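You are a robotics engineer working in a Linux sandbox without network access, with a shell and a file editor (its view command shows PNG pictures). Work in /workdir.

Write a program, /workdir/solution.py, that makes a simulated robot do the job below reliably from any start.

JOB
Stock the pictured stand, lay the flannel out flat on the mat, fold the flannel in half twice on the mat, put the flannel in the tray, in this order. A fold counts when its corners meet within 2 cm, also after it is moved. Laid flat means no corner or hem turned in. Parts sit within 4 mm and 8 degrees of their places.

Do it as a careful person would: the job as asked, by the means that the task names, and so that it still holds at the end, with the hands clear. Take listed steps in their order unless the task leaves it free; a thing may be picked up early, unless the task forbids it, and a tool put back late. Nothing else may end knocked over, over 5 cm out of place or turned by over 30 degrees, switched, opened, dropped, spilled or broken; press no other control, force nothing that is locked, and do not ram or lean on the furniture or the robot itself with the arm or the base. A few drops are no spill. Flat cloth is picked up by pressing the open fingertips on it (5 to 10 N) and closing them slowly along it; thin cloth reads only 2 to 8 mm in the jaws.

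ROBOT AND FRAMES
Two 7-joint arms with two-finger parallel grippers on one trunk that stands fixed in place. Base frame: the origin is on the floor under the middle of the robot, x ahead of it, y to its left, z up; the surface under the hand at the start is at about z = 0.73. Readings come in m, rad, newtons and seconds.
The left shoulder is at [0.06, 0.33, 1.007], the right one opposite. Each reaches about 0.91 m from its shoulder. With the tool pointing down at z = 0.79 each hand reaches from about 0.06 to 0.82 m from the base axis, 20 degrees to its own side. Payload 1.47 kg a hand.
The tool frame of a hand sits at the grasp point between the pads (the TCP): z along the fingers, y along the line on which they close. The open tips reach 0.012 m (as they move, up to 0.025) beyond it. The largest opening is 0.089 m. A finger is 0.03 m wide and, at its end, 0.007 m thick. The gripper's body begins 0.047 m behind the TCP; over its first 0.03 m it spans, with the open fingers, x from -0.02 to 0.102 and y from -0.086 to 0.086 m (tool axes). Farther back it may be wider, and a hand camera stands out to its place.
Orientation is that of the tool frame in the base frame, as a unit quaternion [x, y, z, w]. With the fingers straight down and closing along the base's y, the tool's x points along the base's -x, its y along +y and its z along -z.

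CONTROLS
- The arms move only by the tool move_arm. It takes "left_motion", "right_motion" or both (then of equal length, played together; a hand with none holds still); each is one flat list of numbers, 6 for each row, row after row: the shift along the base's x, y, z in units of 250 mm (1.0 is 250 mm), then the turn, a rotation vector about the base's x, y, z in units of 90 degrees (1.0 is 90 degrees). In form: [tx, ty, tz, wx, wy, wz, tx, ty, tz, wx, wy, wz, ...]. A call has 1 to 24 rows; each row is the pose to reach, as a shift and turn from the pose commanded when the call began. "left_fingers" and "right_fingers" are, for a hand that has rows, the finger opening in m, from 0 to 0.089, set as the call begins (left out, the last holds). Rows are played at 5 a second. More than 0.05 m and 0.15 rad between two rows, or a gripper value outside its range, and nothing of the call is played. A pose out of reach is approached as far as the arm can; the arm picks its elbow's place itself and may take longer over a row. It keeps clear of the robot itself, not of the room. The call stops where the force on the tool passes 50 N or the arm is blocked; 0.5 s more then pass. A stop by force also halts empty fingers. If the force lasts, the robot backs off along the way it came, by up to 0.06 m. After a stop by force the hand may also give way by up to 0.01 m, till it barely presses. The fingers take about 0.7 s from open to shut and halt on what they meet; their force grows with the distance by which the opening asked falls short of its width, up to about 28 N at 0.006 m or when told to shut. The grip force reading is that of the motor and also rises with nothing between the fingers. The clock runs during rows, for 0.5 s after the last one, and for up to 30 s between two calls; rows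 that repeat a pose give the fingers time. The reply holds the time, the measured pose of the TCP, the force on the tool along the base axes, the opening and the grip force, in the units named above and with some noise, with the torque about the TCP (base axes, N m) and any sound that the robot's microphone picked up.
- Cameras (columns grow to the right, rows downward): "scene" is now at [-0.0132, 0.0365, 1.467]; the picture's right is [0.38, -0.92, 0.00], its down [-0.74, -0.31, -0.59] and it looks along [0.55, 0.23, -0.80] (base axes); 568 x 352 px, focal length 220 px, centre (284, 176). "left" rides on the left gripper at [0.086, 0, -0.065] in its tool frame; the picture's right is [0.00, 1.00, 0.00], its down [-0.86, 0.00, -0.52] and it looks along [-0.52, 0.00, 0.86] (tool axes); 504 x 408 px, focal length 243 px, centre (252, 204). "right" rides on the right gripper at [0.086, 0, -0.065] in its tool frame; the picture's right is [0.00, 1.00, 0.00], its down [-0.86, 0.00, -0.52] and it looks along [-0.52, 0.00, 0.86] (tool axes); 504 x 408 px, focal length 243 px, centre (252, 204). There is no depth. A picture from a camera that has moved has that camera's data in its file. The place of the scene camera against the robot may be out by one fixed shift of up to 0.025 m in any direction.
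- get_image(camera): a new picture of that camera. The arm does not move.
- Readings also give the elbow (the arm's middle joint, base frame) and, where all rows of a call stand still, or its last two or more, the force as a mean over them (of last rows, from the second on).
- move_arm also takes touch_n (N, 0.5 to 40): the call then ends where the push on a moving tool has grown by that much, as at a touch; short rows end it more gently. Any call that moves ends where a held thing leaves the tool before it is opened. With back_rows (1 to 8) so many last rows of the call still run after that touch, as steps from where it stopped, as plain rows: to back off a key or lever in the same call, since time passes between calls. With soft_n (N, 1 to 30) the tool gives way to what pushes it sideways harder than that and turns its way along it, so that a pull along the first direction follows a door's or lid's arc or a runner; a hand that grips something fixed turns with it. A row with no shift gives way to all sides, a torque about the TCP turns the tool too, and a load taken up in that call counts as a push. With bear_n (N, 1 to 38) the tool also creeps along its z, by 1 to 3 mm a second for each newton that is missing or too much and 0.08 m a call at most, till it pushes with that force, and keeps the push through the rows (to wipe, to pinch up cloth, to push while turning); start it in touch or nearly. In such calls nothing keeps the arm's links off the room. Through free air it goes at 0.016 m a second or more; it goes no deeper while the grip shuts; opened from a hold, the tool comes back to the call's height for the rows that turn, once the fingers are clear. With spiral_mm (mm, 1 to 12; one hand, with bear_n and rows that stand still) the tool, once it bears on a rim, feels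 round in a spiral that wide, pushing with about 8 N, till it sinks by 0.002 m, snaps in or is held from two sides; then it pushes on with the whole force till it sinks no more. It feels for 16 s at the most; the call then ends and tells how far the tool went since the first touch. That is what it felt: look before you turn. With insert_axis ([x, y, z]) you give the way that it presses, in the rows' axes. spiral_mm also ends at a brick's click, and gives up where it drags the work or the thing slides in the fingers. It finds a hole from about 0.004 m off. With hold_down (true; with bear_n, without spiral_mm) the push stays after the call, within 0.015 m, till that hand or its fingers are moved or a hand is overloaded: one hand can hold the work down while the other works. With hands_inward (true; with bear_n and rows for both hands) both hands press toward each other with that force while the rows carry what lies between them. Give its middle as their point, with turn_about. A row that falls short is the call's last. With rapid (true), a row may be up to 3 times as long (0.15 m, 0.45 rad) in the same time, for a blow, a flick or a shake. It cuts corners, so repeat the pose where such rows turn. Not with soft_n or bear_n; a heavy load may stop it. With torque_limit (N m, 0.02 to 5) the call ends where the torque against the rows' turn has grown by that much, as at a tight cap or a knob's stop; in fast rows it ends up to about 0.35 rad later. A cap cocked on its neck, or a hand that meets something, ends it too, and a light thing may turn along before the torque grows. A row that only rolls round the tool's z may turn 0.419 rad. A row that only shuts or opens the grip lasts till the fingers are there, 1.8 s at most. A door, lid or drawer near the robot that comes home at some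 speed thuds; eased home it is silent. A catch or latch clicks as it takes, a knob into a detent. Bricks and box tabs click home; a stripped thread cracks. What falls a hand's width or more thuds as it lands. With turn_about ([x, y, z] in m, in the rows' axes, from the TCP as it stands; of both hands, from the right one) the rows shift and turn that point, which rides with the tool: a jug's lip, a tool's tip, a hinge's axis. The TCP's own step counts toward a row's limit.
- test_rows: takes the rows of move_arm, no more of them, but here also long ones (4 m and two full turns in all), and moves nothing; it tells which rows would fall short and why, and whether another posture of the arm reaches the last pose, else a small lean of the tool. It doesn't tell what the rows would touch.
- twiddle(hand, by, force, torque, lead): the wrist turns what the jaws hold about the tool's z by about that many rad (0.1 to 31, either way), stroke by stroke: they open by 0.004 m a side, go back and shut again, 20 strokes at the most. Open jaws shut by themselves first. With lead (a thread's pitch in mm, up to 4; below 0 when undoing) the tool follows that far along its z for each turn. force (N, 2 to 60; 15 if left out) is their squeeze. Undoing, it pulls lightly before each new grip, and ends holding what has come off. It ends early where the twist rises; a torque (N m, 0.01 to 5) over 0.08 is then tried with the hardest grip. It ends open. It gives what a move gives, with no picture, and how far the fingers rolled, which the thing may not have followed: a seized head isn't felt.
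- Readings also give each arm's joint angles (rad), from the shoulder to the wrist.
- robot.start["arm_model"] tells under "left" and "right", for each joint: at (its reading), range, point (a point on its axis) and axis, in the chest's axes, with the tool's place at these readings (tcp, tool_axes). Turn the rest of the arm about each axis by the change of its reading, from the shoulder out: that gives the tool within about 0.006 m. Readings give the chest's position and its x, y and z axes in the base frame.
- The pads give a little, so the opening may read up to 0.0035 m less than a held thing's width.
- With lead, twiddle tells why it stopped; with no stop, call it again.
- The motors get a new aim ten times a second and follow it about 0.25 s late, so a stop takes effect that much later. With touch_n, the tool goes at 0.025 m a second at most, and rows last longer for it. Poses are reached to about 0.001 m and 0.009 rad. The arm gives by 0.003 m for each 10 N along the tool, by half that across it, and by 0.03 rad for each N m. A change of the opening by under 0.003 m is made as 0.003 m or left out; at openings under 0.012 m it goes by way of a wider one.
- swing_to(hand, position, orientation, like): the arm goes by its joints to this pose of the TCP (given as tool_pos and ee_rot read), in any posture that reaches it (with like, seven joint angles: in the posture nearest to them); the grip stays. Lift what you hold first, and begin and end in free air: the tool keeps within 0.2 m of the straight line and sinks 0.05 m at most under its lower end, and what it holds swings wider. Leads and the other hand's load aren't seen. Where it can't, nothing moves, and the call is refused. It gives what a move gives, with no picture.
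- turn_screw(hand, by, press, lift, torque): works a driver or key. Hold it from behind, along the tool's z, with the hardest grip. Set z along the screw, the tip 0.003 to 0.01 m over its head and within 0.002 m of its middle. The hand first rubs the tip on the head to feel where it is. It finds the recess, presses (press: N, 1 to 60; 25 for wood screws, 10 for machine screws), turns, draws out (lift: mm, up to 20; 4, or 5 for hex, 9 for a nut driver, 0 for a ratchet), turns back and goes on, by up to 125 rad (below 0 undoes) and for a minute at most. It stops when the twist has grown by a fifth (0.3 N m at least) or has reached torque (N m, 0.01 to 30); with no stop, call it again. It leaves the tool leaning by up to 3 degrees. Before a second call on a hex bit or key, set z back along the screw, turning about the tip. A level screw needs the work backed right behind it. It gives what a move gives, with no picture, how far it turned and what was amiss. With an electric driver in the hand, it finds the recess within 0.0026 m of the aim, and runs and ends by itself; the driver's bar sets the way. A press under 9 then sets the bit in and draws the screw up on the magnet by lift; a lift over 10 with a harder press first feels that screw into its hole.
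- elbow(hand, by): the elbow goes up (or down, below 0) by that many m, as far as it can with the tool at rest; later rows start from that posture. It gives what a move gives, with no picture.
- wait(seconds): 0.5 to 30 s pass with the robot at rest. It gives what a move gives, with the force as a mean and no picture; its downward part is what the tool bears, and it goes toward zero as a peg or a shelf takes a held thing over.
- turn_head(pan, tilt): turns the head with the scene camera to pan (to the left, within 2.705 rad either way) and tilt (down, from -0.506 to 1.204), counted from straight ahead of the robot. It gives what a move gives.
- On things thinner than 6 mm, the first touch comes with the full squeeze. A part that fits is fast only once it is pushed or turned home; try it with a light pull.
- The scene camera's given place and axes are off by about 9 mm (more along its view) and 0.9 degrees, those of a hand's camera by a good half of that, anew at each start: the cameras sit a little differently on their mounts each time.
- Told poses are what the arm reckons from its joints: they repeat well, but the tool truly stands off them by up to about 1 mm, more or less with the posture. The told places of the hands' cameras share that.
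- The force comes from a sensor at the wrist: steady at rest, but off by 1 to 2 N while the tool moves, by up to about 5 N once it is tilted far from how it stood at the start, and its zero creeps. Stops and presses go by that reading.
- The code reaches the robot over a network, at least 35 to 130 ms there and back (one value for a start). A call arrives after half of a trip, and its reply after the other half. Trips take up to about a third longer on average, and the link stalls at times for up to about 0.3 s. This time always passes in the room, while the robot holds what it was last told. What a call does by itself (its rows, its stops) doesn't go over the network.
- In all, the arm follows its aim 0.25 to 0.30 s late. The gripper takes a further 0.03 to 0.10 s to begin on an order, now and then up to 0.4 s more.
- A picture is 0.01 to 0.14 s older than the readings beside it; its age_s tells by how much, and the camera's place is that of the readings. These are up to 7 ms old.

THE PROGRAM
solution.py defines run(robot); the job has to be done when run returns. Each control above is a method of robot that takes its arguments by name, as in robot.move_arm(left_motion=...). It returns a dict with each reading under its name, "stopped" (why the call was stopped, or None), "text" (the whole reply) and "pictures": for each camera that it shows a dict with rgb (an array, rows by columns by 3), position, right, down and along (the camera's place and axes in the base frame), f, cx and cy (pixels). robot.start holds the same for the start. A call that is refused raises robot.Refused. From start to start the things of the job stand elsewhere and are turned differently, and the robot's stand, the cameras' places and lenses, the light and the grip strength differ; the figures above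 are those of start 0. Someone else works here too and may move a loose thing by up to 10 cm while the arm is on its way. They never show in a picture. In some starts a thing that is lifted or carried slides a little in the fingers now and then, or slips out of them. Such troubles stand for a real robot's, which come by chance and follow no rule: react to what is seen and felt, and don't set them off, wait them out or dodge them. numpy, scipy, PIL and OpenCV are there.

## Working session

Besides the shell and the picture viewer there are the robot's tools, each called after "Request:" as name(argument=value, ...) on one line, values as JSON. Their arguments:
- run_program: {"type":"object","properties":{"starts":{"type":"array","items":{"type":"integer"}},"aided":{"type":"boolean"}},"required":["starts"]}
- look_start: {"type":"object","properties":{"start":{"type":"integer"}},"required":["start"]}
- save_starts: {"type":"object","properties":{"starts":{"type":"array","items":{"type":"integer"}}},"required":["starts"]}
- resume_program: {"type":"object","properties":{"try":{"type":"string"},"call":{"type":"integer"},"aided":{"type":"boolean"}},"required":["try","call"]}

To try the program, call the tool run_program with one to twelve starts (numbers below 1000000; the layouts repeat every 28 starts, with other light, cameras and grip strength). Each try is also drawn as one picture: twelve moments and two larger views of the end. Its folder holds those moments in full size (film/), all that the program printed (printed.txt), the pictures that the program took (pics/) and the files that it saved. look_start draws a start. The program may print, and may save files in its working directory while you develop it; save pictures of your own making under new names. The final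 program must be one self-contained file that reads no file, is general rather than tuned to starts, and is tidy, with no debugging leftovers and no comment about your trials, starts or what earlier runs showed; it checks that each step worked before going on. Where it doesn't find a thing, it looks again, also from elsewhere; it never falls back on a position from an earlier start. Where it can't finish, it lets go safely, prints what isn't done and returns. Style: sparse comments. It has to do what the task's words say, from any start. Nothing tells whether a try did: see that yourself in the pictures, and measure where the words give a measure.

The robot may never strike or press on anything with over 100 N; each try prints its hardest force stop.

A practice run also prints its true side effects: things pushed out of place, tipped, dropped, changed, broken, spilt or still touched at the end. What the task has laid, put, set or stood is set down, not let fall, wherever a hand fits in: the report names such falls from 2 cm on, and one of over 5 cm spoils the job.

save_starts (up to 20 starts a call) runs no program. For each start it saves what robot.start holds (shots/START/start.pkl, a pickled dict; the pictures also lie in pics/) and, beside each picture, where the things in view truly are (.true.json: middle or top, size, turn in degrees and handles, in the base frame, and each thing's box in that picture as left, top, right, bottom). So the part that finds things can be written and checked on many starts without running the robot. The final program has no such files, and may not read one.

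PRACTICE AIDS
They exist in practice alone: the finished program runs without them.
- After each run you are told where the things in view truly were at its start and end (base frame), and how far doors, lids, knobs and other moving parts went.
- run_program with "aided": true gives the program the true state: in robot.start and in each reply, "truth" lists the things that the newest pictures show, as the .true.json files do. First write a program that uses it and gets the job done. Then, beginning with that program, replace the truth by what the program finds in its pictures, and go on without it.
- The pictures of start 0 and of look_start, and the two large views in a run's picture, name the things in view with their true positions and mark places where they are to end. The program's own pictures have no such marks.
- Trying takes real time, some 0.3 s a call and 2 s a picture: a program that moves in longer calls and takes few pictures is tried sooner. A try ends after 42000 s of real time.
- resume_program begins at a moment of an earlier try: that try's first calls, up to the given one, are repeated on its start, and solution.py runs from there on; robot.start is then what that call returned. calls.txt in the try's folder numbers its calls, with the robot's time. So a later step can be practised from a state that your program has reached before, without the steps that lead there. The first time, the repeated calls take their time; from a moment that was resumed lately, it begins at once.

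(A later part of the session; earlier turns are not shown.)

```bash
cd /workdir; wc -l src/*; cat src/50_cloth.py
```

```text
   289 src/10_core.py
   127 src/20_view.py
   352 src/25_shape.py
   143 src/28_bench.py
   441 src/30_stand.py
   183 src/40_outline.py
   129 src/45_room.py
   662 src/50_cloth.py
    22 src/90_main.py
  2348 total

# ---------------------------------------------------------------- handling the flannel

# depth: how far in from a hem or crease the cloth is held. overlap: how far in from its side. gap, gathered: the openings
# between which the pressed fingers gather a ridge. drift: how far the hand moves inward meanwhile, so that the outer finger
# sweeps an edge up. tilt: sets both fingertips down. press: the push. rise: how far the hand lifts off before it shuts.
# top: the cloth's height. least: what the shut jaws read with all layers in them. hang: how far the cloth hangs from them.
# sweep: how far it is stroked flat when let go.
Bite = namedtuple("Bite", "depth overlap gap gathered drift tilt press rise top least hang sweep")
HEM = Bite(0.034, 0.012, 0.044, 0.012, 0.016, 0.02, 6, 0, 0.002, 0.0015, 0.301, 0.06)
TOP_LAYER = HEM._replace(gap=0.04, drift=0, tilt=0, press=5, top=0.004)
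SHEET = Bite(0.018, 0.012, 0.048, 0.022, 0, 0, 6, 0.006, 0.002, 0.0018, 0.1495, 0)
CREASE = Bite(0.018, 0.01, 0.052, 0.026, 0, 0, 8, 0.0075, 0.004, 0.003, 0.1495, 0)
LAYERS = Bite(0.026, 0.017, 0.05, 0.01, 0, 0, 0, 0, 0.004, 0.00415, 0.1415, 0)
PACKET = Bite(0.036, 0.012, 0.048, 0.012, 0.018, 0.04, 7, 0, 0.007, 0.003, 0.1495, 0)
JAMMED = 0.0095
LEANS = sorted(grid(np.linspace(-0.7, 0.7, 15), np.linspace(-0.4, 0.4, 9)), key=lambda lean: lean ** 2 @ [1, 3])
Stop = namedtuple("Stop", "place height yaw")
Spot = namedtuple("Spot", "middle way run_up")
Step = namedtuple("Step", "do worked repeatable height top name")


class Pinch(namedtuple("Pinch", "hand mark offset inset yaw inward bite cost")):
    """A pinch beside a mark, which is a point of the flannel's outline."""

    @staticmethod
    def across(hand, mark, along, inward, bite, turn, inset=0.0):
        offset = inward * (bite.depth - bite.gap / 2) * (bite.drift > 0) + along * (bite.overlap + inset)
        yaw = wrap(angle_of(along) + turn, azimuth(hand, mark + offset) - PI)
        return Pinch(hand, mark, offset, inset, yaw, inward, bite, min(1.0, 3 * abs(turn)) + 20 * inset)

    @property
    def held(self):
        return self.mark + self.offset + self.inward * self.bite.drift

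    def with_bite(self, **changes):
        return self._replace(bite=self.bite._replace(**changes))

    def pose(self, z):
        return Pose.by_point(vec(self.mark + self.offset, z), self.yaw, self.inward * self.bite.tilt)


def abreast(middle, facing, span):
    """The places of the two hands side by side."""
    return {hand: middle + side * span / 2 * left_of(heading(facing)) for hand, side in zip(HANDS, (1, -1))}


def trailing(length, run_up, floor=0.0):
    """How far short of their last place, and how high, the hands pass as they lay down cloth that hangs by length.
    The lower hem touches down at a glancing angle, so that it is dragged out straight and not turned under."""
    room = min(1.0, run_up / 0.08)
    return [(length + run_up, length + 0.04), (length + run_up, length + 0.006 * room), (length - 0.025, length - 0.011 - 0.008 * room),
            (0.03, floor + 0.035), (0.012, floor + 0.016), (0, floor + 0.008)]


class Hands:
    """Pinches, carries and lets go of cloth."""

    def __init__(self, bench):
        self.bench, self.rig = bench, bench.rig
        self.holding, self.missed, self.touched, self.leeway = {}, [], False, 0.0

    # ---- planning

    def lack(self, hand, pose, gap):
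        """By how much reach and room fall short at a pose, in m."""
        elbow_room = norm((pose.point([0, 0, -0.25]) - SHOULDER[hand])[:2]) - 0.225
        slacks = [reach_slack(hand, pose) - 0.012, elbow_room, 0.08 * (wrist_slack(hand, pose) - 0.28),
                  3 * self.bench.hand_room(pose, gap, 0, floor=TABLE - 0.005)]
        return -sum(min(0, slack) for slack in slacks)

    def strain(self, pinch):
        """How awkward a pinch is: more so over the board's edge or where one has missed, impossible over the tray's rim."""
        pose, partner = pinch.pose(self.bench.support(pinch.held) + 0.005), other_hand(pinch.hand)
        swept = pose.point(grid((-0.017, 0, 0.017), np.linspace(-1, 1, 9) * (pinch.bite.gap / 2 + 0.009), [tip_reach(0)]))
        tray, board, lack = self.bench[TRAY].inset(swept), self.bench[BOARD].inset(swept), self.lack(pinch.hand, pose, pinch.bite.gap)
        if lack > 0.008 or tray.min() < 0.004 and tray.max() > 0 or partner in self.holding and apart(pose, self.rig.aim[partner]) < 0.008:
            return np.inf
        misses = sum(norm(pinch.held - other.held) < 0.03 and abs(wrap(pinch.yaw - other.yaw, 0, PI)) < 0.3 for other in self.missed)
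        return pinch.cost + 0.6 * misses + 100 * lack + 2 * (board.min() < 0 < board.max())

    def posture(self, hand, stop, way):
        """The most upright pose for a stop, leaning along the way rather than aside, with its cost."""
        best = (np.inf, None)
        for ahead, aside in LEANS:
            cost = ahead ** 2 + 3 * aside ** 2
            if cost > best[0]:
                break
            height = TABLE + stop.height + 0.017 * (abs(ahead) + abs(aside))
            pose = Pose.by_point(vec(stop.place, height), stop.yaw, ahead * way + aside * left_of(way))
            best = min(best, (cost + 200 * self.lack(hand, pose, 0.028), pose), key=lambda option: option[0])
        crossed = max(0, -stop.place[1] * np.sign(SHOULDER[hand][1]) - 0.3)
        return best[0] + 8 * crossed, best[1]

    def routes(self, stops, way):
        """The hands' poses for their stops, and how awkward they are at the worst."""
        postures = {hand: [self.posture(hand, stop, way) for stop in stops[hand]] for hand in stops}
        routes = {hand: [pose for _, pose in postures[hand]] for hand in stops}
        crowding = max(max(0, 0.012 - apart(a, b)) for a, b in zip(*routes.values())) if len(routes) > 1 else 0
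        return routes, sum(max(cost for cost, _ in postures[hand]) for hand in stops) + 1000 * crowding

    def best_pair(self, options, stops_of, way, limit):
        """The easiest pair of pinches, of each hand's options, with which the stops can be reached; with its cost."""
        rated = [[(self.strain(pinch), pinch) for pinch in options[hand]] for hand in HANDS]
        best = (limit, None)
        for (first, left), (second, right) in sorted(itertools.product(*rated), key=lambda pair: pair[0][0] + pair[1][0])[:12]:
            if first + second >= best[0]:
                break
            pair = {"left": left, "right": right}
            best = min(best, (first + second + self.routes(stops_of(pair), way)[1], pair), key=lambda option: option[0])
        return best

    # ---- handling

    def holds(self):
        """Whether each hand that had cloth still has it."""
        kept = {hand: pinch for hand, pinch in self.holding.items() if self.rig.gap(hand) > 0.001}
        whole, self.holding = len(kept) == len(self.holding), kept
        return whole

    def tips(self, hand):
        return self.rig.pose(hand).point([0, 0, tip_reach(0)])

    def hover(self, pinch):
        arrived = self.bench.travel(pinch.hand, pinch.pose(self.bench.support(pinch.held) + 0.06), fingers=pinch.bite.gap)
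        if arrived:
            self.rig.raise_elbow(pinch.hand)
        else:
            self.missed.append(pinch)
        return arrived

    def press(self, pinches):
        """Sets the open fingertips on the cloth. Returns whether they bear on it."""
        rig, force, self.touched = self.rig, max(pinch.bite.press for pinch in pinches), True
        rig.move({pinch.hand: [pinch.pose(self.bench.support(pinch.held) + pinch.bite.top + 0.003)] for pinch in pinches}, step=0.012, rest=1)
        return self.bear([pinch.hand for pinch in pinches], force)

    def bear(self, hands, force):
        return any(self.rig.stay(hands, 7, bear_n=force) and all(self.rig.force(hand)[2] > 0.4 * force for hand in hands) for _ in range(3))

    def tilt_down(self, pinch):
        """Tilts a hand that presses on a heap of cloth till its outer finger touches the ground beside it."""
        rig, hand, gap = self.rig, pinch.hand, pinch.bite.gap
        for _ in range(2):
            ends = rig.pose(hand).point(grid([0], (-gap / 2 - 0.003, gap / 2 + 0.003), [tip_reach(gap)]))
            aloft = ends[:, 2].min() - self.bench.support(pinch.held)
            dbg("  aloft", hand, round(aloft * 1000, 1))
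            if aloft > 0.001:
                pinch = pinch.with_bite(tilt=pinch.bite.tilt + min(0.15, (aloft + 0.0005) / (gap + 0.006)))
                rig.go(hand, pinch.pose(self.tips(hand)[2]), rest=1)
                self.bear([hand], pinch.bite.press)
            else:
                break

    def ease(self, pinch):
        """Frees jaws that a rolled crease has jammed: they tip the roll over and take it anew."""
        rig, hand, place = self.rig, pinch.hand, self.tips(pinch.hand)
        for _ in range(3):
            if rig.gap(hand) > JAMMED:
                dbg("ease", hand, rig.gap(hand))
                rig.go(hand, Pose.by_point(place + 0.005 * UP, pinch.yaw, -0.45 * pinch.inward), rest=1)
                rig.stay(hand, 1, fingers=0.02)
                rig.go(hand, Pose.by_point(place, pinch.yaw), rest=1)
                rig.stay(hand, 2, fingers=0)

    def close(self, pinches, bearing):
        """Closes the pressed fingers step by step and lifts a little. Returns whether each hand has caught cloth."""
        rig, bite, hands = self.rig, pinches[0].bite, [pinch.hand for pinch in pinches]
        steps = max(1, round((bite.gap - bite.gathered) / 0.008))
        for opening in np.linspace(bite.gap, bite.gathered, steps + 1)[1:]:
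            if bearing:
                rig.move({pinch.hand: [rig.aim[pinch.hand].moved(vec(pinch.inward * bite.drift / steps, 0))] for pinch in pinches},
                         fingers=opening, bear_n=bite.press)
                bearing = not rig.now["stopped"]
        if bearing:
            if bite.rise:
                rig.move({hand: [rig.aim[hand].moved(bite.rise * UP)] for hand in hands}, rest=1)
            rig.stay(hands, 1, fingers=0)
            dbg("  shut", [rig.gap(hand) for hand in hands])
            dbg_look(self, "shut", hands)
            for pinch in pinches if bite.top == PACKET.top else []:
                self.ease(pinch)
        rig.move({pinch.hand: [Pose.by_point(self.tips(pinch.hand) + 0.02 * UP, pinch.yaw)] for pinch in pinches}, step=0.008, rest=1)
        dbg("pinch", bearing, hands, [rig.gap(hand) for hand in hands])
        self.holding.update((pinch.hand, pinch) for pinch in pinches if bearing and HEM.least <= rig.gap(pinch.hand) < 0.016)
        empty = [pinch for pinch in pinches if pinch.hand not in self.holding]
        self.missed += empty
        if empty:
            rig.stay([pinch.hand for pinch in empty], 3, fingers=bite.gap)
        return not empty

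    def full(self):
        """Whether each hand has a full ridge of cloth; one that jams the jaws loses its inner layers."""
        return all(pinch.bite.least < self.rig.gap(hand) < JAMMED for hand, pinch in self.holding.items())

    def take_tip(self, pinch):
        """Goes over a tip of the flannel, follows it if it has shifted and pinches it. Returns whether the hand holds it."""
        for _ in range(4):
            if self.strain(pinch) == np.inf or not self.hover(pinch):
                break
            into = unit(pinch.held - pinch.mark)
            near = Outline(self.rig.look(pinch.hand), pinch.mark, 0.24, self.bench.support(pinch.held) - TABLE + pinch.bite.top)
            tip = near.tip_near(pinch.mark, into)
            dbg("near", pinch.hand, None if tip is None else (tip - pinch.mark) * 1000, corner_truth(pinch.mark if tip is None else tip))
            if tip is not None and self.strain(pinch._replace(mark=tip)) < np.inf:
                pinch = pinch._replace(mark=tip)
            if near.covers(pinch.mark + pinch.offset):
                bearing = self.press([pinch])
                if bearing and pinch.bite.drift and not near.covers(pinch.mark + pinch.offset - pinch.inward * pinch.bite.gap / 2):
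                    self.tilt_down(pinch)
                if self.close([pinch], bearing):
                    return True
                pinch = pinch._replace(offset=pinch.offset + 0.007 * into)
            elif near.found:
                pinch = pinch._replace(mark=near.outermost(pinch.mark, -into))
            else:
                break
        self.missed.append(pinch)
        return False

    def take_together(self, pinches):
        """Pinches with the hovering hands at once. Returns whether each holds the cloth well."""
        return self.close(pinches, self.press(pinches)) and self.full()

    def take_layers(self, crease, hems):
        """Pinches two layers at their open hems. Lifting their crease raises a ridge in both; nearly shut fingers run down it
        to the hems and sink, which nests the outer layer on the inner one."""
        rig, hand, along, span = self.rig, hems.hand, unit(hems.held - crease.held), norm(hems.held - crease.held)

        def astride(distance, height, lean):
            return Pose.by_point(vec(crease.held + distance * along, TABLE + height), hems.yaw, -lean * along)

        def raised(height, lean=0.0):
            return Pose.by_point(vec(crease.held, TABLE + height), crease.yaw, lean * along)

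        rig.go(hand, astride(0.08, 0.112, 0.5), fingers=hems.bite.gap)
        rig.go(crease.hand, raised(0.085, 0.15), step=0.008, rest=1)
        rig.go(hand, astride(0.056, 0.082, 0.5), astride(0.048, 0.059, 0.5), step=0.01, rest=1)
        rig.stay(hand, 3, fingers=hems.bite.gathered)
        for low, high, step in ((0.039, 0.085, 0.008), (0.016, 0.062, 0.005)):
            rig.move({hand: [astride(span - 0.015, low, 0.33)], crease.hand: [raised(high)]}, step=step, rest=2)
        rig.stay(hand, 1, fingers=0)
        dbg_look(self, "shut", [hand])
        dbg("pinch", True, [hand], [rig.gap(hand)])
        self.holding[hand] = hems
        return self.holds() and self.full()

    def poise(self, pair, outline):
        """Brings both hands over their pinches. Returns whether the flannel still lies there as outlined."""
        self.bench.park("left")
        return self.hover(pair["right"]) and self.hover(pair["left"]) and outline.unmoved([self.rig.look(hand) for hand in HANDS])

    def take_both(self, pair):
        """Pinches with both poised hands. Returns whether both hold the cloth well."""
        if pair["left"].bite is not CREASE:
            return self.take_together(list(pair.values()))
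        self.touched = self.take_together([pair["left"]])
        return self.touched and self.take_layers(pair["left"], pair["right"])

    def carry(self, stops, way, step, rest=0, **options):
        """Takes the held cloth through stops. Returns whether all went well."""
< truncated lines 273-436 >
...rst == "right" and bool(self.curled) and not (joins(self.curled, a) or joins(self.curled, b)))
            cost += np.clip(self.slant_after(outline, (a if first == "left" else b).p) / 0.003, -1, 1) * (-1) ** self.doubled
            cost -= 5 * among(outline.sides_facing_flap(), a, b)
            if cost < best[0] and turn < 1.9:
                options = {first: list(self.pinches(first, a, 1)), second: list(self.pinches(second, b, -1))}
                strain, pair = self.best_pair(options, stops_of, -spot.way, best[0] - cost)
                if pair:
                    best = (cost + strain, [pair[first], pair[second]][::1 if a.angle < b.angle else -1], joins(self.laid_edge, a, b))
        dbg("choose %.2f" % best[0], best[1] and [(p.hand, p.mark, round(p.yaw, 2), p.bite.drift > 0, corner_truth(p.mark)) for p in best[1]])
        self.repeats = (self.repeats + 1) * best[2]
        return best[1]

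    def take_hem(self, first, second):
        """Pinches one tip, draws it aside if the other hand needs the room, and pinches the other."""
        self.bench.park(second.hand)
        if not self.take_tip(first):
            return False
        away = unit(first.mark - second.mark)
        for shift in np.arange(0, 0.13, 0.02):
            stop = Stop(self.holding[first.hand].held + away * shift, 0.02 + 0.012 * (shift > 0), first.yaw)
            pose = self.posture(first.hand, stop, away)[1]
            if min(apart(pose, second.pose(TABLE + up)) for up in (0, 0.06)) > 0.025:
                break
        if shift > 0 and not self.drag(first.hand, stop, away):
            return False
        return self.take_tip(second) and len(self.holding) == 2

    def lay(self, pair, spot):
        """Lifts the held hem, draws it taut and lays the flannel on the spot. Returns whether it did."""
        way, widest = -spot.way, SIDE + 0.008 - sum(HEM.overlap + pinch.inset for pinch in pair.values())
        span = min(norm(self.tips("left") - self.tips("right")), widest - 0.015)
        while span < 0.25 and self.routes(self.lifting(pair, spot, span), way)[1] > 2:
            span += 0.02
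        if not self.carry(self.lifting(pair, spot, span), way, 0.035, rest=2):
            return False
        if not self.carry({hand: stops[:1] for hand, stops in self.laying(pair, spot, widest).items()}, way, 0.003, touch_n=4):
            return False
        dbg("stretched", span, norm(self.tips("left") - self.tips("right")), self.rig.gap("left"), self.rig.gap("right"))
        laying = self.laying(pair, spot, norm(self.tips("left") - self.tips("right")) - 0.005)
        self.snagged = self.doubled or max(self.rig.gap(hand) for hand in HANDS) > 0.0034
        if not self.carry({hand: stops[:3] for hand, stops in laying.items()}, way, 0.025, rest=3):
            return False
        dbg_look(self, "hang")
        self.open_sides = self.open_sides[1:]
        if not self.carry({hand: stops[3:] for hand, stops in laying.items()}, way, 0.026, rest=2):
            return False
        self.place, self.laid_edge, self.missed = spot.middle, [self.tips(hand)[:2] + 0.02 * spot.way for hand in HANDS], []
        self.release(spot.way, HEM.sweep)
        return True

    def draw(self, outline):
        """Draws a tip of the flannel out, and toward the place where both hands reach well."""
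        shift, mat, options = (self.HANDY + self.bench[MAT].p[:2]) / 2 - outline.middle, self.bench[MAT].p[:2], []
        for tip, hand, side in itertools.product(outline.tips, HANDS, (1, -1)):
            outward = unit(tip.p - outline.middle)
            goal = np.clip(tip.p + shift + 0.05 * outward, mat - 0.17, mat + 0.17)
            for pinch in self.pinches(hand, tip, side):
                stop = Stop(goal, 0.03, wrap(pinch.yaw, azimuth(hand, goal) - PI))
                if abs(stop.yaw - pinch.yaw) < 1:
                    options.append((self.strain(pinch) + tip.angle - 15 * outward @ (goal - tip.p), pinch, stop))
        options = [(cost + self.posture(pinch.hand, stop, pinch.inward)[0], pinch, stop)
                   for cost, pinch, stop in sorted(options, key=lambda option: option[0])[:12] if cost < np.inf]
        if not options:
            raise Trouble("the flannel lies where no hand can pinch it")
        _, pinch, stop = min(options, key=lambda option: option[0])
        dbg("draw", pinch.hand, pinch.mark, stop.place, corner_truth(pinch.mark))
        self.bench.park(other_hand(pinch.hand))
        if self.take_tip(pinch) and self.drag(pinch.hand, stop, pinch.inward):
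            self.place = (outline.middle + stop.place) / 2

    def spread(self, outline):
        """One step toward a flat flannel: a hem is taken and laid afresh or, if none can be, a tip is drawn out."""
        self.doubled = bool(self.laid_edge) and outline.area < 0.62 * SIDE ** 2 and self.passes % 3 < 2
        if outline.area < 0.75 * SIDE ** 2 and not self.open_sides:
            self.slant = 0.0
        spot = self.spot(PI, SIDE, SIDE, 0.08)
        dbg("spot", spot.middle - self.bench[MAT].p[:2], spot, self.doubled)
        pinches = self.choose(outline, spot)
        if pinches is None:
            self.draw(outline)
        elif self.take_hem(*pinches):
            pair = {pinch.hand: pinch for pinch in pinches}
            if self.lay(pair, spot):
                self.slant = self.slant_after(outline, pair["left"].mark)
        self.passes, self.curled = self.passes + 1, []
        return True

    def is_flat(self, outline):
        """Whether it lies open and square on the mat, with its far corners, which end up on the outside of the packet, not curled up.
        Cloth keeps shearing toward one diagonal, its slant; the folds meet best when that runs from far left to near right."""
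        slack = 0.0007 * max(0, self.passes - 4) + self.leeway / 2
        if outline.area > 0.95 * SIDE ** 2:
            self.slant = 0.7 * self.slant + np.clip(outline.shear(), -0.008, 0.008)
        dbg("flat %.1f %.1f" % (1000 * outline.unevenness(), 1000 * outline.shear()), (1000 * outline.bluntness()).round())
        dbg("slant %.1f" % (1000 * self.slant))
        if outline.unevenness() > 0.012 + 1.2 * slack or outline.bluntness().max() > 0.0105 + 0.3 * slack or abs(outline.shear()) > 0.009 + slack:
            return False
        if self.bench[MAT].inset(outline.corners).min() < -0.012 or self.slant > 0.001 and self.passes < 6 and self.leeway < 0.005:
            return False
        for corner, yaw, limit in zip(outline.corners[2:], (-1.0, 1.0 - 2 * PI), (0.008, 0.006)):
            height = outline.curl(corner, self.bench.view_of("left", corner, 0.13, yaw, 1.0))
            dbg("curl %.1f" % (1000 * height), corner_truth(corner))
            if height > limit + max(slack, 0.0012 * self.doubts):
                self.curled, self.doubts = [corner], self.doubts + 1
                return False
        return True

    # ---- folding and stowing

    def moving(self, pair, spot):
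        """The stops that lift the flannel by a crease till it hangs, and trail it down on a spot."""
        left, right = (pair[hand].held for hand in HANDS)
        turn, span, stops = wrap(angle_of(spot.way) - PI / 2 - angle_of(left - right)), 0.99 * norm(left - right), {}
        aside = left_of(spot.way) * (sum(pinch.offset for pinch in pair.values()) @ turned(-turn).apply(vec(left_of(spot.way), 0))[:2]) / 2
        floor = self.bench.support(spot.middle) - TABLE + pair["left"].bite.top / 2
        for hand, pinch in pair.items():
            length = pinch.bite.hang
            end = spot.middle + spot.way * (length - SIDE / 4) + aside
            path = [(end - spot.way * short, up, turn) for short, up in trailing(length, spot.run_up, floor)]
            shares = np.arange(0, 1, 0.55 / max(abs(turn), 0.55))
            path = [((1 - share) * (left + right) / 2 + share * path[0][0], path[0][1], share * turn) for share in shares] + path
            stops[hand] = [Stop(abreast(place, angle_of(left - right) - PI / 2 + twist, span)[hand], up, pinch.yaw + twist) for place, up, twist in path]
        return stops

    @staticmethod
    def at_ends(marks, bites):
        """Each hand's ways of pinching its end of the line between two marks; on a short line the cameras must face outward."""
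        along = unit(marks[1] - marks[0])
        ways = grid((0, PI), (0, 0.017, 0.034, 0.05)) if bites[0] is SHEET else grid((0, 0.15, 0.3), [0])
        return {hand: [Pinch.across(hand, mark, side * along, left_of(along), bite, turn, inset) for turn, inset in ways]
                for hand, mark, bite, side in zip(HANDS, marks, bites, (1, -1))}

    def take_up(self, outline, marks, bites, spot):
        """Lifts the flannel by the line between two marks and brings it to where it starts to trail. Returns whether it did."""
        pair = self.best_pair(self.at_ends(marks, bites), lambda pair: self.moving(pair, spot), spot.way, 8)[1]
        dbg("plan", spot, pair and [(p.mark, round(p.yaw, 2)) for p in pair.values()])
        if not (pair and self.poise(pair, outline) and self.take_both(pair)):
            return False
        self.place = spot.middle
        return self.carry({hand: stops[:-5] for hand, stops in self.moving(pair, spot).items()}, spot.way, 0.022, rest=1)

    def lay_down(self, spot):
        """Trails the hanging flannel onto a spot. Returns whether both hands brought it there."""
        dbg_look(self, "high")
        stops = self.moving(self.holding, spot)
        if not (self.carry({hand: stops[hand][-6:-4] for hand in HANDS}, spot.way, 0.02, rest=2)
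                and self.carry({hand: stops[hand][-4:] for hand in HANDS}, spot.way, 0.024, rest=1)):
            return False
        dbg_look(self, "down")
        self.place, self.laid_edge = spot.middle, [self.tips(hand)[:2] + 0.02 * spot.way for hand in HANDS]
        self.release(spot.way)
        return True

    def first_fold(self, outline):
        """Lifts the flannel by its middle so that its halves hang together, turns it and lays it down as a strip with the crease
        on the left and the near half, whose corners were pinched last, underneath."""
        spot = self.spot(PI / 2, SIDE / 2, SIDE, 0.11)
        return self.take_up(outline, outline.midline(LEFT_SIDE), (SHEET, SHEET), spot) and self.lay_down(spot)

    def second_fold(self, outline):
        """Folds the strip in the same way, to a packet with the new crease toward the robot."""
        spot, layers = self.spot(PI + 0.08, SIDE / 2, SIDE / 2, 0.11), LAYERS._replace(least=max(0.0032, LAYERS.least - self.leeway / 6))
        return self.take_up(outline, outline.midline(LEFT_SIDE), (CREASE, layers), spot) and self.lay_down(spot)

    def stow(self, outline):
        """Carries the packet by its crease and draws it into the tray over the far rim."""
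        def spot_in(tray):
            way = -heading(tray_heading(tray))
            return Spot(tray.p[:2] - 0.006 * way, way, 0.08)

        tray, depth = Clearer(self.bench).find_tray(), PACKET.depth + (0, -0.003, 0.003, -0.006, 0.006)[self.stalls]
        bite = PACKET._replace(depth=depth, gap=depth + PACKET.gathered, drift=depth / 2, hang=(SIDE - depth) / 2)
        if not self.take_up(outline, outline.crease_ends(), (bite, bite), spot_in(tray)):
            return False
        seen = find_level(TRAY, [self.rig.look(hand) for hand in HANDS], tray.p, np.arange(0, PI / 2, 0.04))
        dbg("tray from above", seen.score, against_truth(seen))
        if seen.score > 0.3 and 0.008 < norm(seen.p - tray.p) < 0.13:
            tray = self.bench.note(seen)
        return self.lay_down(spot_in(tray))

    def is_strip(self, outline):
        return outline.is_folded(SIDE / 2, SIDE + 0.003, self.leeway)

    def is_packet(self, outline):
        if not outline.is_folded(SIDE / 2, SIDE / 2, self.leeway + 0.0045, fill=0.92):
            return False
        self.bench.park("left")
        stagger = outline.stagger(self.bench.view_of("right", outline.box[2], 0.13, -4.4, 0.9))
        dbg("stagger %.1f" % (1000 * stagger))
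        return stagger < 0.021 + self.leeway

    def in_tray(self, outline):
        return self.bench[TRAY].inset(outline.points).min() > 0.003

    def is_stowed(self, outline):
        """Whether it lies inside the tray's rim with its corners still together."""
        tray, leeway = fit(self.bench[TRAY], [outline.view], (8, 6, 4, 3, 2), LEVEL), self.leeway + 0.004
        dbg("tray at last", tray.score, against_truth(tray), tray.inset(outline.points).min())
        dbg("blunt %.1f" % (1000 * outline.bluntness().max()))
        self.bench.note(tray if tray.score > 0.3 else Clearer(self.bench).find_tray())
        return self.in_tray(outline) and outline.is_folded(SIDE / 2, SIDE / 2, leeway) and outline.bluntness().max() < 0.01 + leeway

    def run(self):
        """Does one step at a time and looks. A step that fails is repeated if it can be; else the flannel is laid out afresh."""
        def untouched_sheet(outline):
            return not self.touched and outline.unevenness() < 0.016

        def untouched_strip(outline):
            return not self.touched and outline.is_folded(SIDE / 2, SIDE, self.leeway + 0.004)

        def stray_packet(outline):
            return not self.in_tray(outline) and outline.is_folded(SIDE / 2, SIDE / 2, self.leeway + 0.008, fill=0.93)

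        steps = [Step(self.spread, self.is_flat, None, 0.42, HEM.top, "lay the flannel out flat"),
                 Step(self.first_fold, self.is_strip, untouched_sheet, 0.35, CREASE.top, "fold the flannel once"),
                 Step(self.second_fold, self.is_packet, untouched_strip, 0.28, PACKET.top, "fold the flannel again"),
                 Step(self.stow, self.is_stowed, stray_packet, 0.3, PACKET.top, "put the flannel in the tray")]
        self.bench.lowest = TABLE + 0.13
        Clearer(self.bench).run()
        done, outline = 0, self.look()
        for count in range(self.MOST_STEPS):
            step, self.touched, self.leeway = steps[done], False, 0.0006 * max(0, count + 14 - self.MOST_STEPS)
            finished = step.do(outline)
            self.let_go()
            outline = self.look(step.height, step.top)
            if finished and step.worked(outline):
                done, self.stalls = done + 1, 0
            elif done and self.stalls < 4 and step.repeatable(outline):
                self.stalls += 1
            elif done:
                done, self.stalls, self.passes = 0, 0, 0
                self.open_sides, self.slant = ([RIGHT_SIDE], -self.slant) if outline.size[1] > 0.22 else ([FAR_SIDE, RIGHT_SIDE], 0.0)
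            dbg("STEP", step.name, "->", done, "t=%.0f" % self.rig.now["t"])
            if done == len(steps):
                if self.leeway > 0.002:
                    print("The flannel is folded and in the tray, but its corners may not meet closely enough.")
                return
        raise Trouble("it could not " + steps[done].name)
```

Request:
save_starts(starts=[0])

```text
shots/0: start.pkl, pics/000_scene.true.json, pics/000_right.true.json, pics/000_left.true.json
```

```bash
cd /workdir; sed -n 268,440p src/50_cloth.py
```

```text
        return self.bench[TRAY].inset(np.array(places)).max() > -0.07

    def drag(self, hand, stop, way):
        """Draws held cloth along the table, or well above the tray's rim where that is near."""
        start = stop._replace(place=self.tips(hand)[:2], yaw=self.rig.aim[hand].yaw)
        stops = [end._replace(height=0.06) for end in (start, stop)] if self.near_tray([start.place, stop.place]) else [stop]
        return self.carry({hand: stops}, way, 0.018, rest=1)

    def release(self, way, sweep=0.0):
        """Opens the hands and lifts them; with a sweep, the rear fingers first stroke the pinched hem flat."""
        rig, hands = self.rig, sorted(self.holding)
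        ends = {hand: Stop(self.tips(hand)[:2], self.tips(hand)[2] - TABLE, rig.aim[hand].yaw) for hand in hands}
        middle = np.mean([end.place for end in ends.values()], 0)
        rig.stay(hands, 2, fingers=0.028)
        self.holding = {}
        strokes = [([(0.005, 0), (0.5 * sweep, -0.004), (sweep, -0.004)], 0.006)] if sweep else []
        for path, step in strokes + [([(sweep + 0.004, 0.012), (sweep + 0.012, 0.05)], 0.014)]:
            self.carry({hand: [Stop(end.place + way * ahead + 0.16 * min(ahead, sweep) * unit(end.place - middle), end.height + up, end.yaw)
                               for ahead, up in path] for hand, end in ends.items()}, way, step, rest=1)

    def let_go(self):
        """Sets down whatever cloth the hands still hold; what hangs from them is trailed over the mat toward the robot."""
        self.holds()
        for hand in set(HANDS) - set(self.holding):
            if self.holding:
                self.rig.go(hand, self.rig.aim[hand].moved(0.03 * UP), fingers=0.03)
                self.bench.park(hand)
        if self.holding:
            pinches, mat, tips = dict(self.holding), self.bench[MAT].p, {hand: self.tips(hand) for hand in self.holding}
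            middle = np.mean(list(tips.values()), 0)
            way, up = -unit(sum(pinch.inward for pinch in pinches.values())), middle[2] - TABLE
            end, path = vec(max(middle[0], mat[0] - 0.2), middle[1]), []
            if up > 0.08:
                way, end = vec(-1, 0), vec(mat[0] - 0.13, np.clip(middle[1], mat[1] - 0.05, mat[1] + 0.03))
                path.append((min(up, 0.3) - 0.02, up))
            places = {hand: tip[:2] + end - middle[:2] for hand, tip in tips.items()}
            cramped = self.near_tray(list(places.values()))
            path.append((0, 0.028 if cramped else self.bench.support(end) - TABLE + 0.012))
            self.carry({hand: [Stop(place - short * way, height, self.rig.aim[hand].yaw) for short, height in path]
                        for hand, place in places.items()}, way, 0.025, rest=1)
            self.holding = pinches
            self.release(way, 0 if cramped else min(pinch.bite.sweep for pinch in pinches.values()) / 2)


class Folder(Hands):
    """Spreads the flannel, folds it twice and lays it in the tray."""
    HANDY = vec(0.38, 0.16)
    MOST_STEPS = 40

    def __init__(self, bench):
        super().__init__(bench)
        self.place, self.laid_edge, self.open_sides = bench[MAT].p[:2], [], []
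        self.passes, self.repeats, self.doubts, self.stalls = 0, 0, 0, 0
        self.doubled, self.snagged, self.curled, self.slant = False, False, [], 0.0

    def look(self, height=0.42, top=HEM.top):
        """The outline from above; where it is cut off or missing, the hand looks again from elsewhere."""
        bench, place, found = self.bench, self.place, []
        hand = "left" if place[1] > 0.03 else "right"
        bench.park(other_hand(hand))
        bench.unwind(hand)
        for attempt, shift in enumerate([(0, 0), (0, 0), (0.05, -0.15), (-0.1, 0.15), (0.1, 0.1), (-0.1, -0.1)]):
            view = bench.view_of(hand, place, height + 0.02 * min(attempt, 3), -PI / 2, 0.12)
            outline = Outline(view, place, 0.9, bench.support(place) - TABLE + top)
            found += [outline] * bool(outline.found)
            if outline.whole and (norm(outline.middle - place) < 0.07 or attempt > 0):
                break
            place, height = outline.middle if outline.found else bench[MAT].p[:2] + shift, 0.42
            if outline.found and not outline.whole:
                place = place + 0.025 * (attempt + 1) * unit(outline.points[~outline.seen].mean(0) - place)
        if not found:
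            raise Trouble("the flannel was not found")
        outline = found[-1] if found[-1].whole else max(found, key=lambda outline: outline.area)
        self.place = outline.middle
        dbg("outline %.3f uneven %.1f" % (outline.area / SIDE ** 2, 1000 * outline.unevenness()), outline.size, cloth_truth(), "fill %.3f" % (outline.area / outline.size.prod()), outline.whole)
        return outline

    def spot(self, toward, length, width, run_up):
        """A handy place on the mat for a rectangle that is laid along a heading, clear of other things and with room for the run-up."""
        bench, options = self.bench, []
        rim = np.array([vec(place * [length, width] / 2, 0.008) for place in grid(*[np.linspace(-1, 1, 11)] * 2) if np.abs(place).max() > 0.99])
        touchdown = grid([-length / 2 - run_up], np.linspace(-width, width, 11) / 2, [0])
        leeway = MAT.size[:2] / 2 - turned(toward).apply(rim).max(0)[:2]
        for x, y, turn in grid(np.linspace(-leeway[0], leeway[0], 17), np.linspace(-leeway[1], leeway[1], 23), (-0.1, -0.05, 0, 0.05, 0.1)):
            middle = bench[MAT].p + [x, y, 0]
            points, line = (turned(toward + turn).apply(part) + middle for part in (rim, touchdown))
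            rooms = vec(bench[MAT].inset(points).min() + 0.006, -bench[TRAY].inset(points).max() - 0.02, 0.003 - bench[BOARD].inset(points).max(),
                        bench[STAND].distance(points).min(), bench[LEAFLET].distance(points).min() - 0.04)
            short = max(0, bench[TRAY].inset(line).max() + 0.005, bench[LEAFLET].inset(line).max() + 0.005)
            reach = {hand: norm((points - SHOULDER[hand])[:, :2]) for hand in HANDS}
            far_right = np.interp(reach["right"][np.argmax(points @ [1, -1, 0])], (0.685, 0.703, 0.73), (0, 1, 2.1))
            stretch = far_right * (length == SIDE) + rises(-reach["left"].min(), -0.255, -0.225) * (width < SIDE)
            handiness = 2 * np.abs(middle[:2] - self.HANDY).sum() + 0.5 * (abs(turn) + stretch) + 10 * max(0, middle[1] - 0.3)
            options.append((np.exp(-rooms / 0.012).sum() + handiness + 6 * short, Spot(middle[:2], heading(toward + turn), max(0.03, run_up - short))))
        return min(options, key=lambda option: option[0])[1]

    # ---- laying it out flat

    def pinches(self, hand, tip, side):
        """Ways of pinching a tip: a flat one across the hem that leaves it on that side, a rolled one across its point.
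        Of doubled cloth only the top layer is taken, so that it falls open."""
        rolled = 1 - rises(tip.angle, 0.9, 1.3)
        for (twist, inset), flip in itertools.product(((0, 0), (0.4, 0), (-0.4, 0), (0.8, 0), (1.2, 0), (0, 0.009), (0, 0.022)), (0, PI)):
            along = heading(angle_of(tip.ways[side]) + side * (rolled * tip.angle / 2 + twist))
            flat = Pinch.across(hand, tip.p, along, side * left_of(along), HEM, flip, inset)
            share = max(rolled, rises(twist, 0.2, 0.8))
            offset = (1 - share) * flat.offset + share * 0.022 * unit(tip.ways[1] + tip.ways[-1])
            cost = 0.1 * (flip != 0) + 1.2 * abs(twist) + 45 * inset
            pinch = flat._replace(offset=offset, cost=cost).with_bite(drift=HEM.drift * (share < 0.5))
            yield pinch._replace(offset=pinch.held - tip.p, bite=TOP_LAYER) if self.doubled and rolled < 0.25 else pinch

    @staticmethod
    def laying(pair, spot, span):
        """The stops that trail the hanging flannel onto the mat, from its far side toward the robot."""
        facing, length = angle_of(-spot.way), HEM.hang
        turn = wrap(facing + PI / 2 - angle_of(pair["left"].mark - pair["right"].mark))
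        path = [(length - 0.07, length + 0.04)] + trailing(length, spot.run_up)
        middle = spot.middle + left_of(spot.way) * (pair["left"].inset - pair["right"].inset) / 2
        return {hand: [Stop(abreast(middle - (short + SIDE / 2 - length) * spot.way, facing, span)[hand], up,
                            wrap(facing + PI / 2, pinch.yaw + turn, PI)) for short, up in path] for hand, pinch in pair.items()}

    def lifting(self, pair, spot, span):
        """The stops that lift the held hem from where the hands are and turn it across the spot."""
        tips, stops = {hand: self.tips(hand)[:2] for hand in HANDS}, {hand: [] for hand in HANDS}
        across, middle = tips["left"] - tips["right"], (tips["left"] + tips["right"]) / 2
        top = {hand: laying[0] for hand, laying in self.laying(pair, spot, span).items()}
        goal, turn = (top["left"].place + top["right"].place) / 2, wrap(angle_of(spot.way) - PI / 2 - angle_of(across))
        for share, rise in ((0, 0.2), (0.15, 0.45), (0.4, 0.7), (0.7, 0.9), (1, 1)):
            places = abreast(middle + share * (goal - middle), angle_of(-spot.way) - (1 - share) * turn, span + (1 - rise) * (norm(across) - span))
            for hand in HANDS:
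                stops[hand].append(Stop(places[hand], top[hand].height * rise, pair[hand].yaw + share * (top[hand].yaw - pair[hand].yaw)))
        return stops

    def slant_after(self, outline, corner):
        """The slant that the flannel will have once this corner has become its near left one."""
        return self.slant * (-1) ** np.argmin(norm(outline.box - corner))

    def choose(self, outline, spot):
        """The best pinches at the two ends of a hem, in the order in which to make them; None if no hem can be taken."""
        def stops_of(pair):
            return {hand: stops[2::4] for hand, stops in self.laying(pair, spot, SIDE - 2 * HEM.overlap).items()}

        def joins(ends, *tips):
            return all(any(norm(tip.p - end) < 0.075 for end in ends) for tip in tips)

        def among(sides, *tips):
            return any(joins(np.roll(outline.box, -side, 0)[:2], *tips) for side in sides)

        # Taking the edge just laid again only helps a flannel that is nearly open and was held cleanly. An open one gains by
        # being turned over, as it is when the right hand comes first; a curled corner that is left alone then faces the mat.
        # The slant should end below 0; doubled cloth will be turned over once more, which reverses it.
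        again = 3 + self.repeats if self.snagged or self.repeats else np.interp(outline.area / SIDE ** 2, (0.84, 0.88, 0.94, 0.97), (3, -1, -1, 2.5))
        hems = sorted(((cost + again * joins(self.laid_edge, a, b) - 4 * among(self.open_sides[:1], a, b), a, b) for cost, a, b in outline.hems()),
                      key=lambda hem: hem[0])
        best = (hems[0][0] + 4.5 if hems else 0, None, False)
        for (cost, a, b), (first, second) in itertools.product(hems, (HANDS, HANDS[::-1])):
            turn = abs(wrap(angle_of(spot.way) - PI / 2 - angle_of(a.p - b.p if first == "left" else b.p - a.p)))
            cost += 0.3 * turn - 1.5 * (first == "right" and bool(self.curled) and not (joins(self.curled, a) or joins(self.curled, b)))
            cost += np.clip(self.slant_after(outline, (a if first == "left" else b).p) / 0.003, -1, 1) * (-1) ** self.doubled
            cost -= 5 * among(outline.sides_facing_flap(), a, b)
            if cost < best[0] and turn < 1.9:
                options = {first: list(self.pinches(first, a, 1)), second: list(self.pinches(second, b, -1))}
                strain, pair = self.best_pair(options, stops_of, -spot.way, best[0] - cost)
                if pair:
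                    best = (cost + strain, [pair[first], pair[second]][::1 if a.angle < b.angle else -1], joins(self.laid_edge, a, b))
        dbg("choose %.2f" % best[0], best[1] and [(p.hand, p.mark, round(p.yaw, 2), p.bite.drift > 0, corner_truth(p.mark)) for p in best[1]])
        self.repeats = (self.repeats + 1) * best[2]
        return best[1]

    def take_hem(self, first, second):
        """Pinches one tip, draws it aside if the other hand needs the room, and pinches the other."""
        self.bench.park(second.hand)
        if not self.take_tip(first):
```

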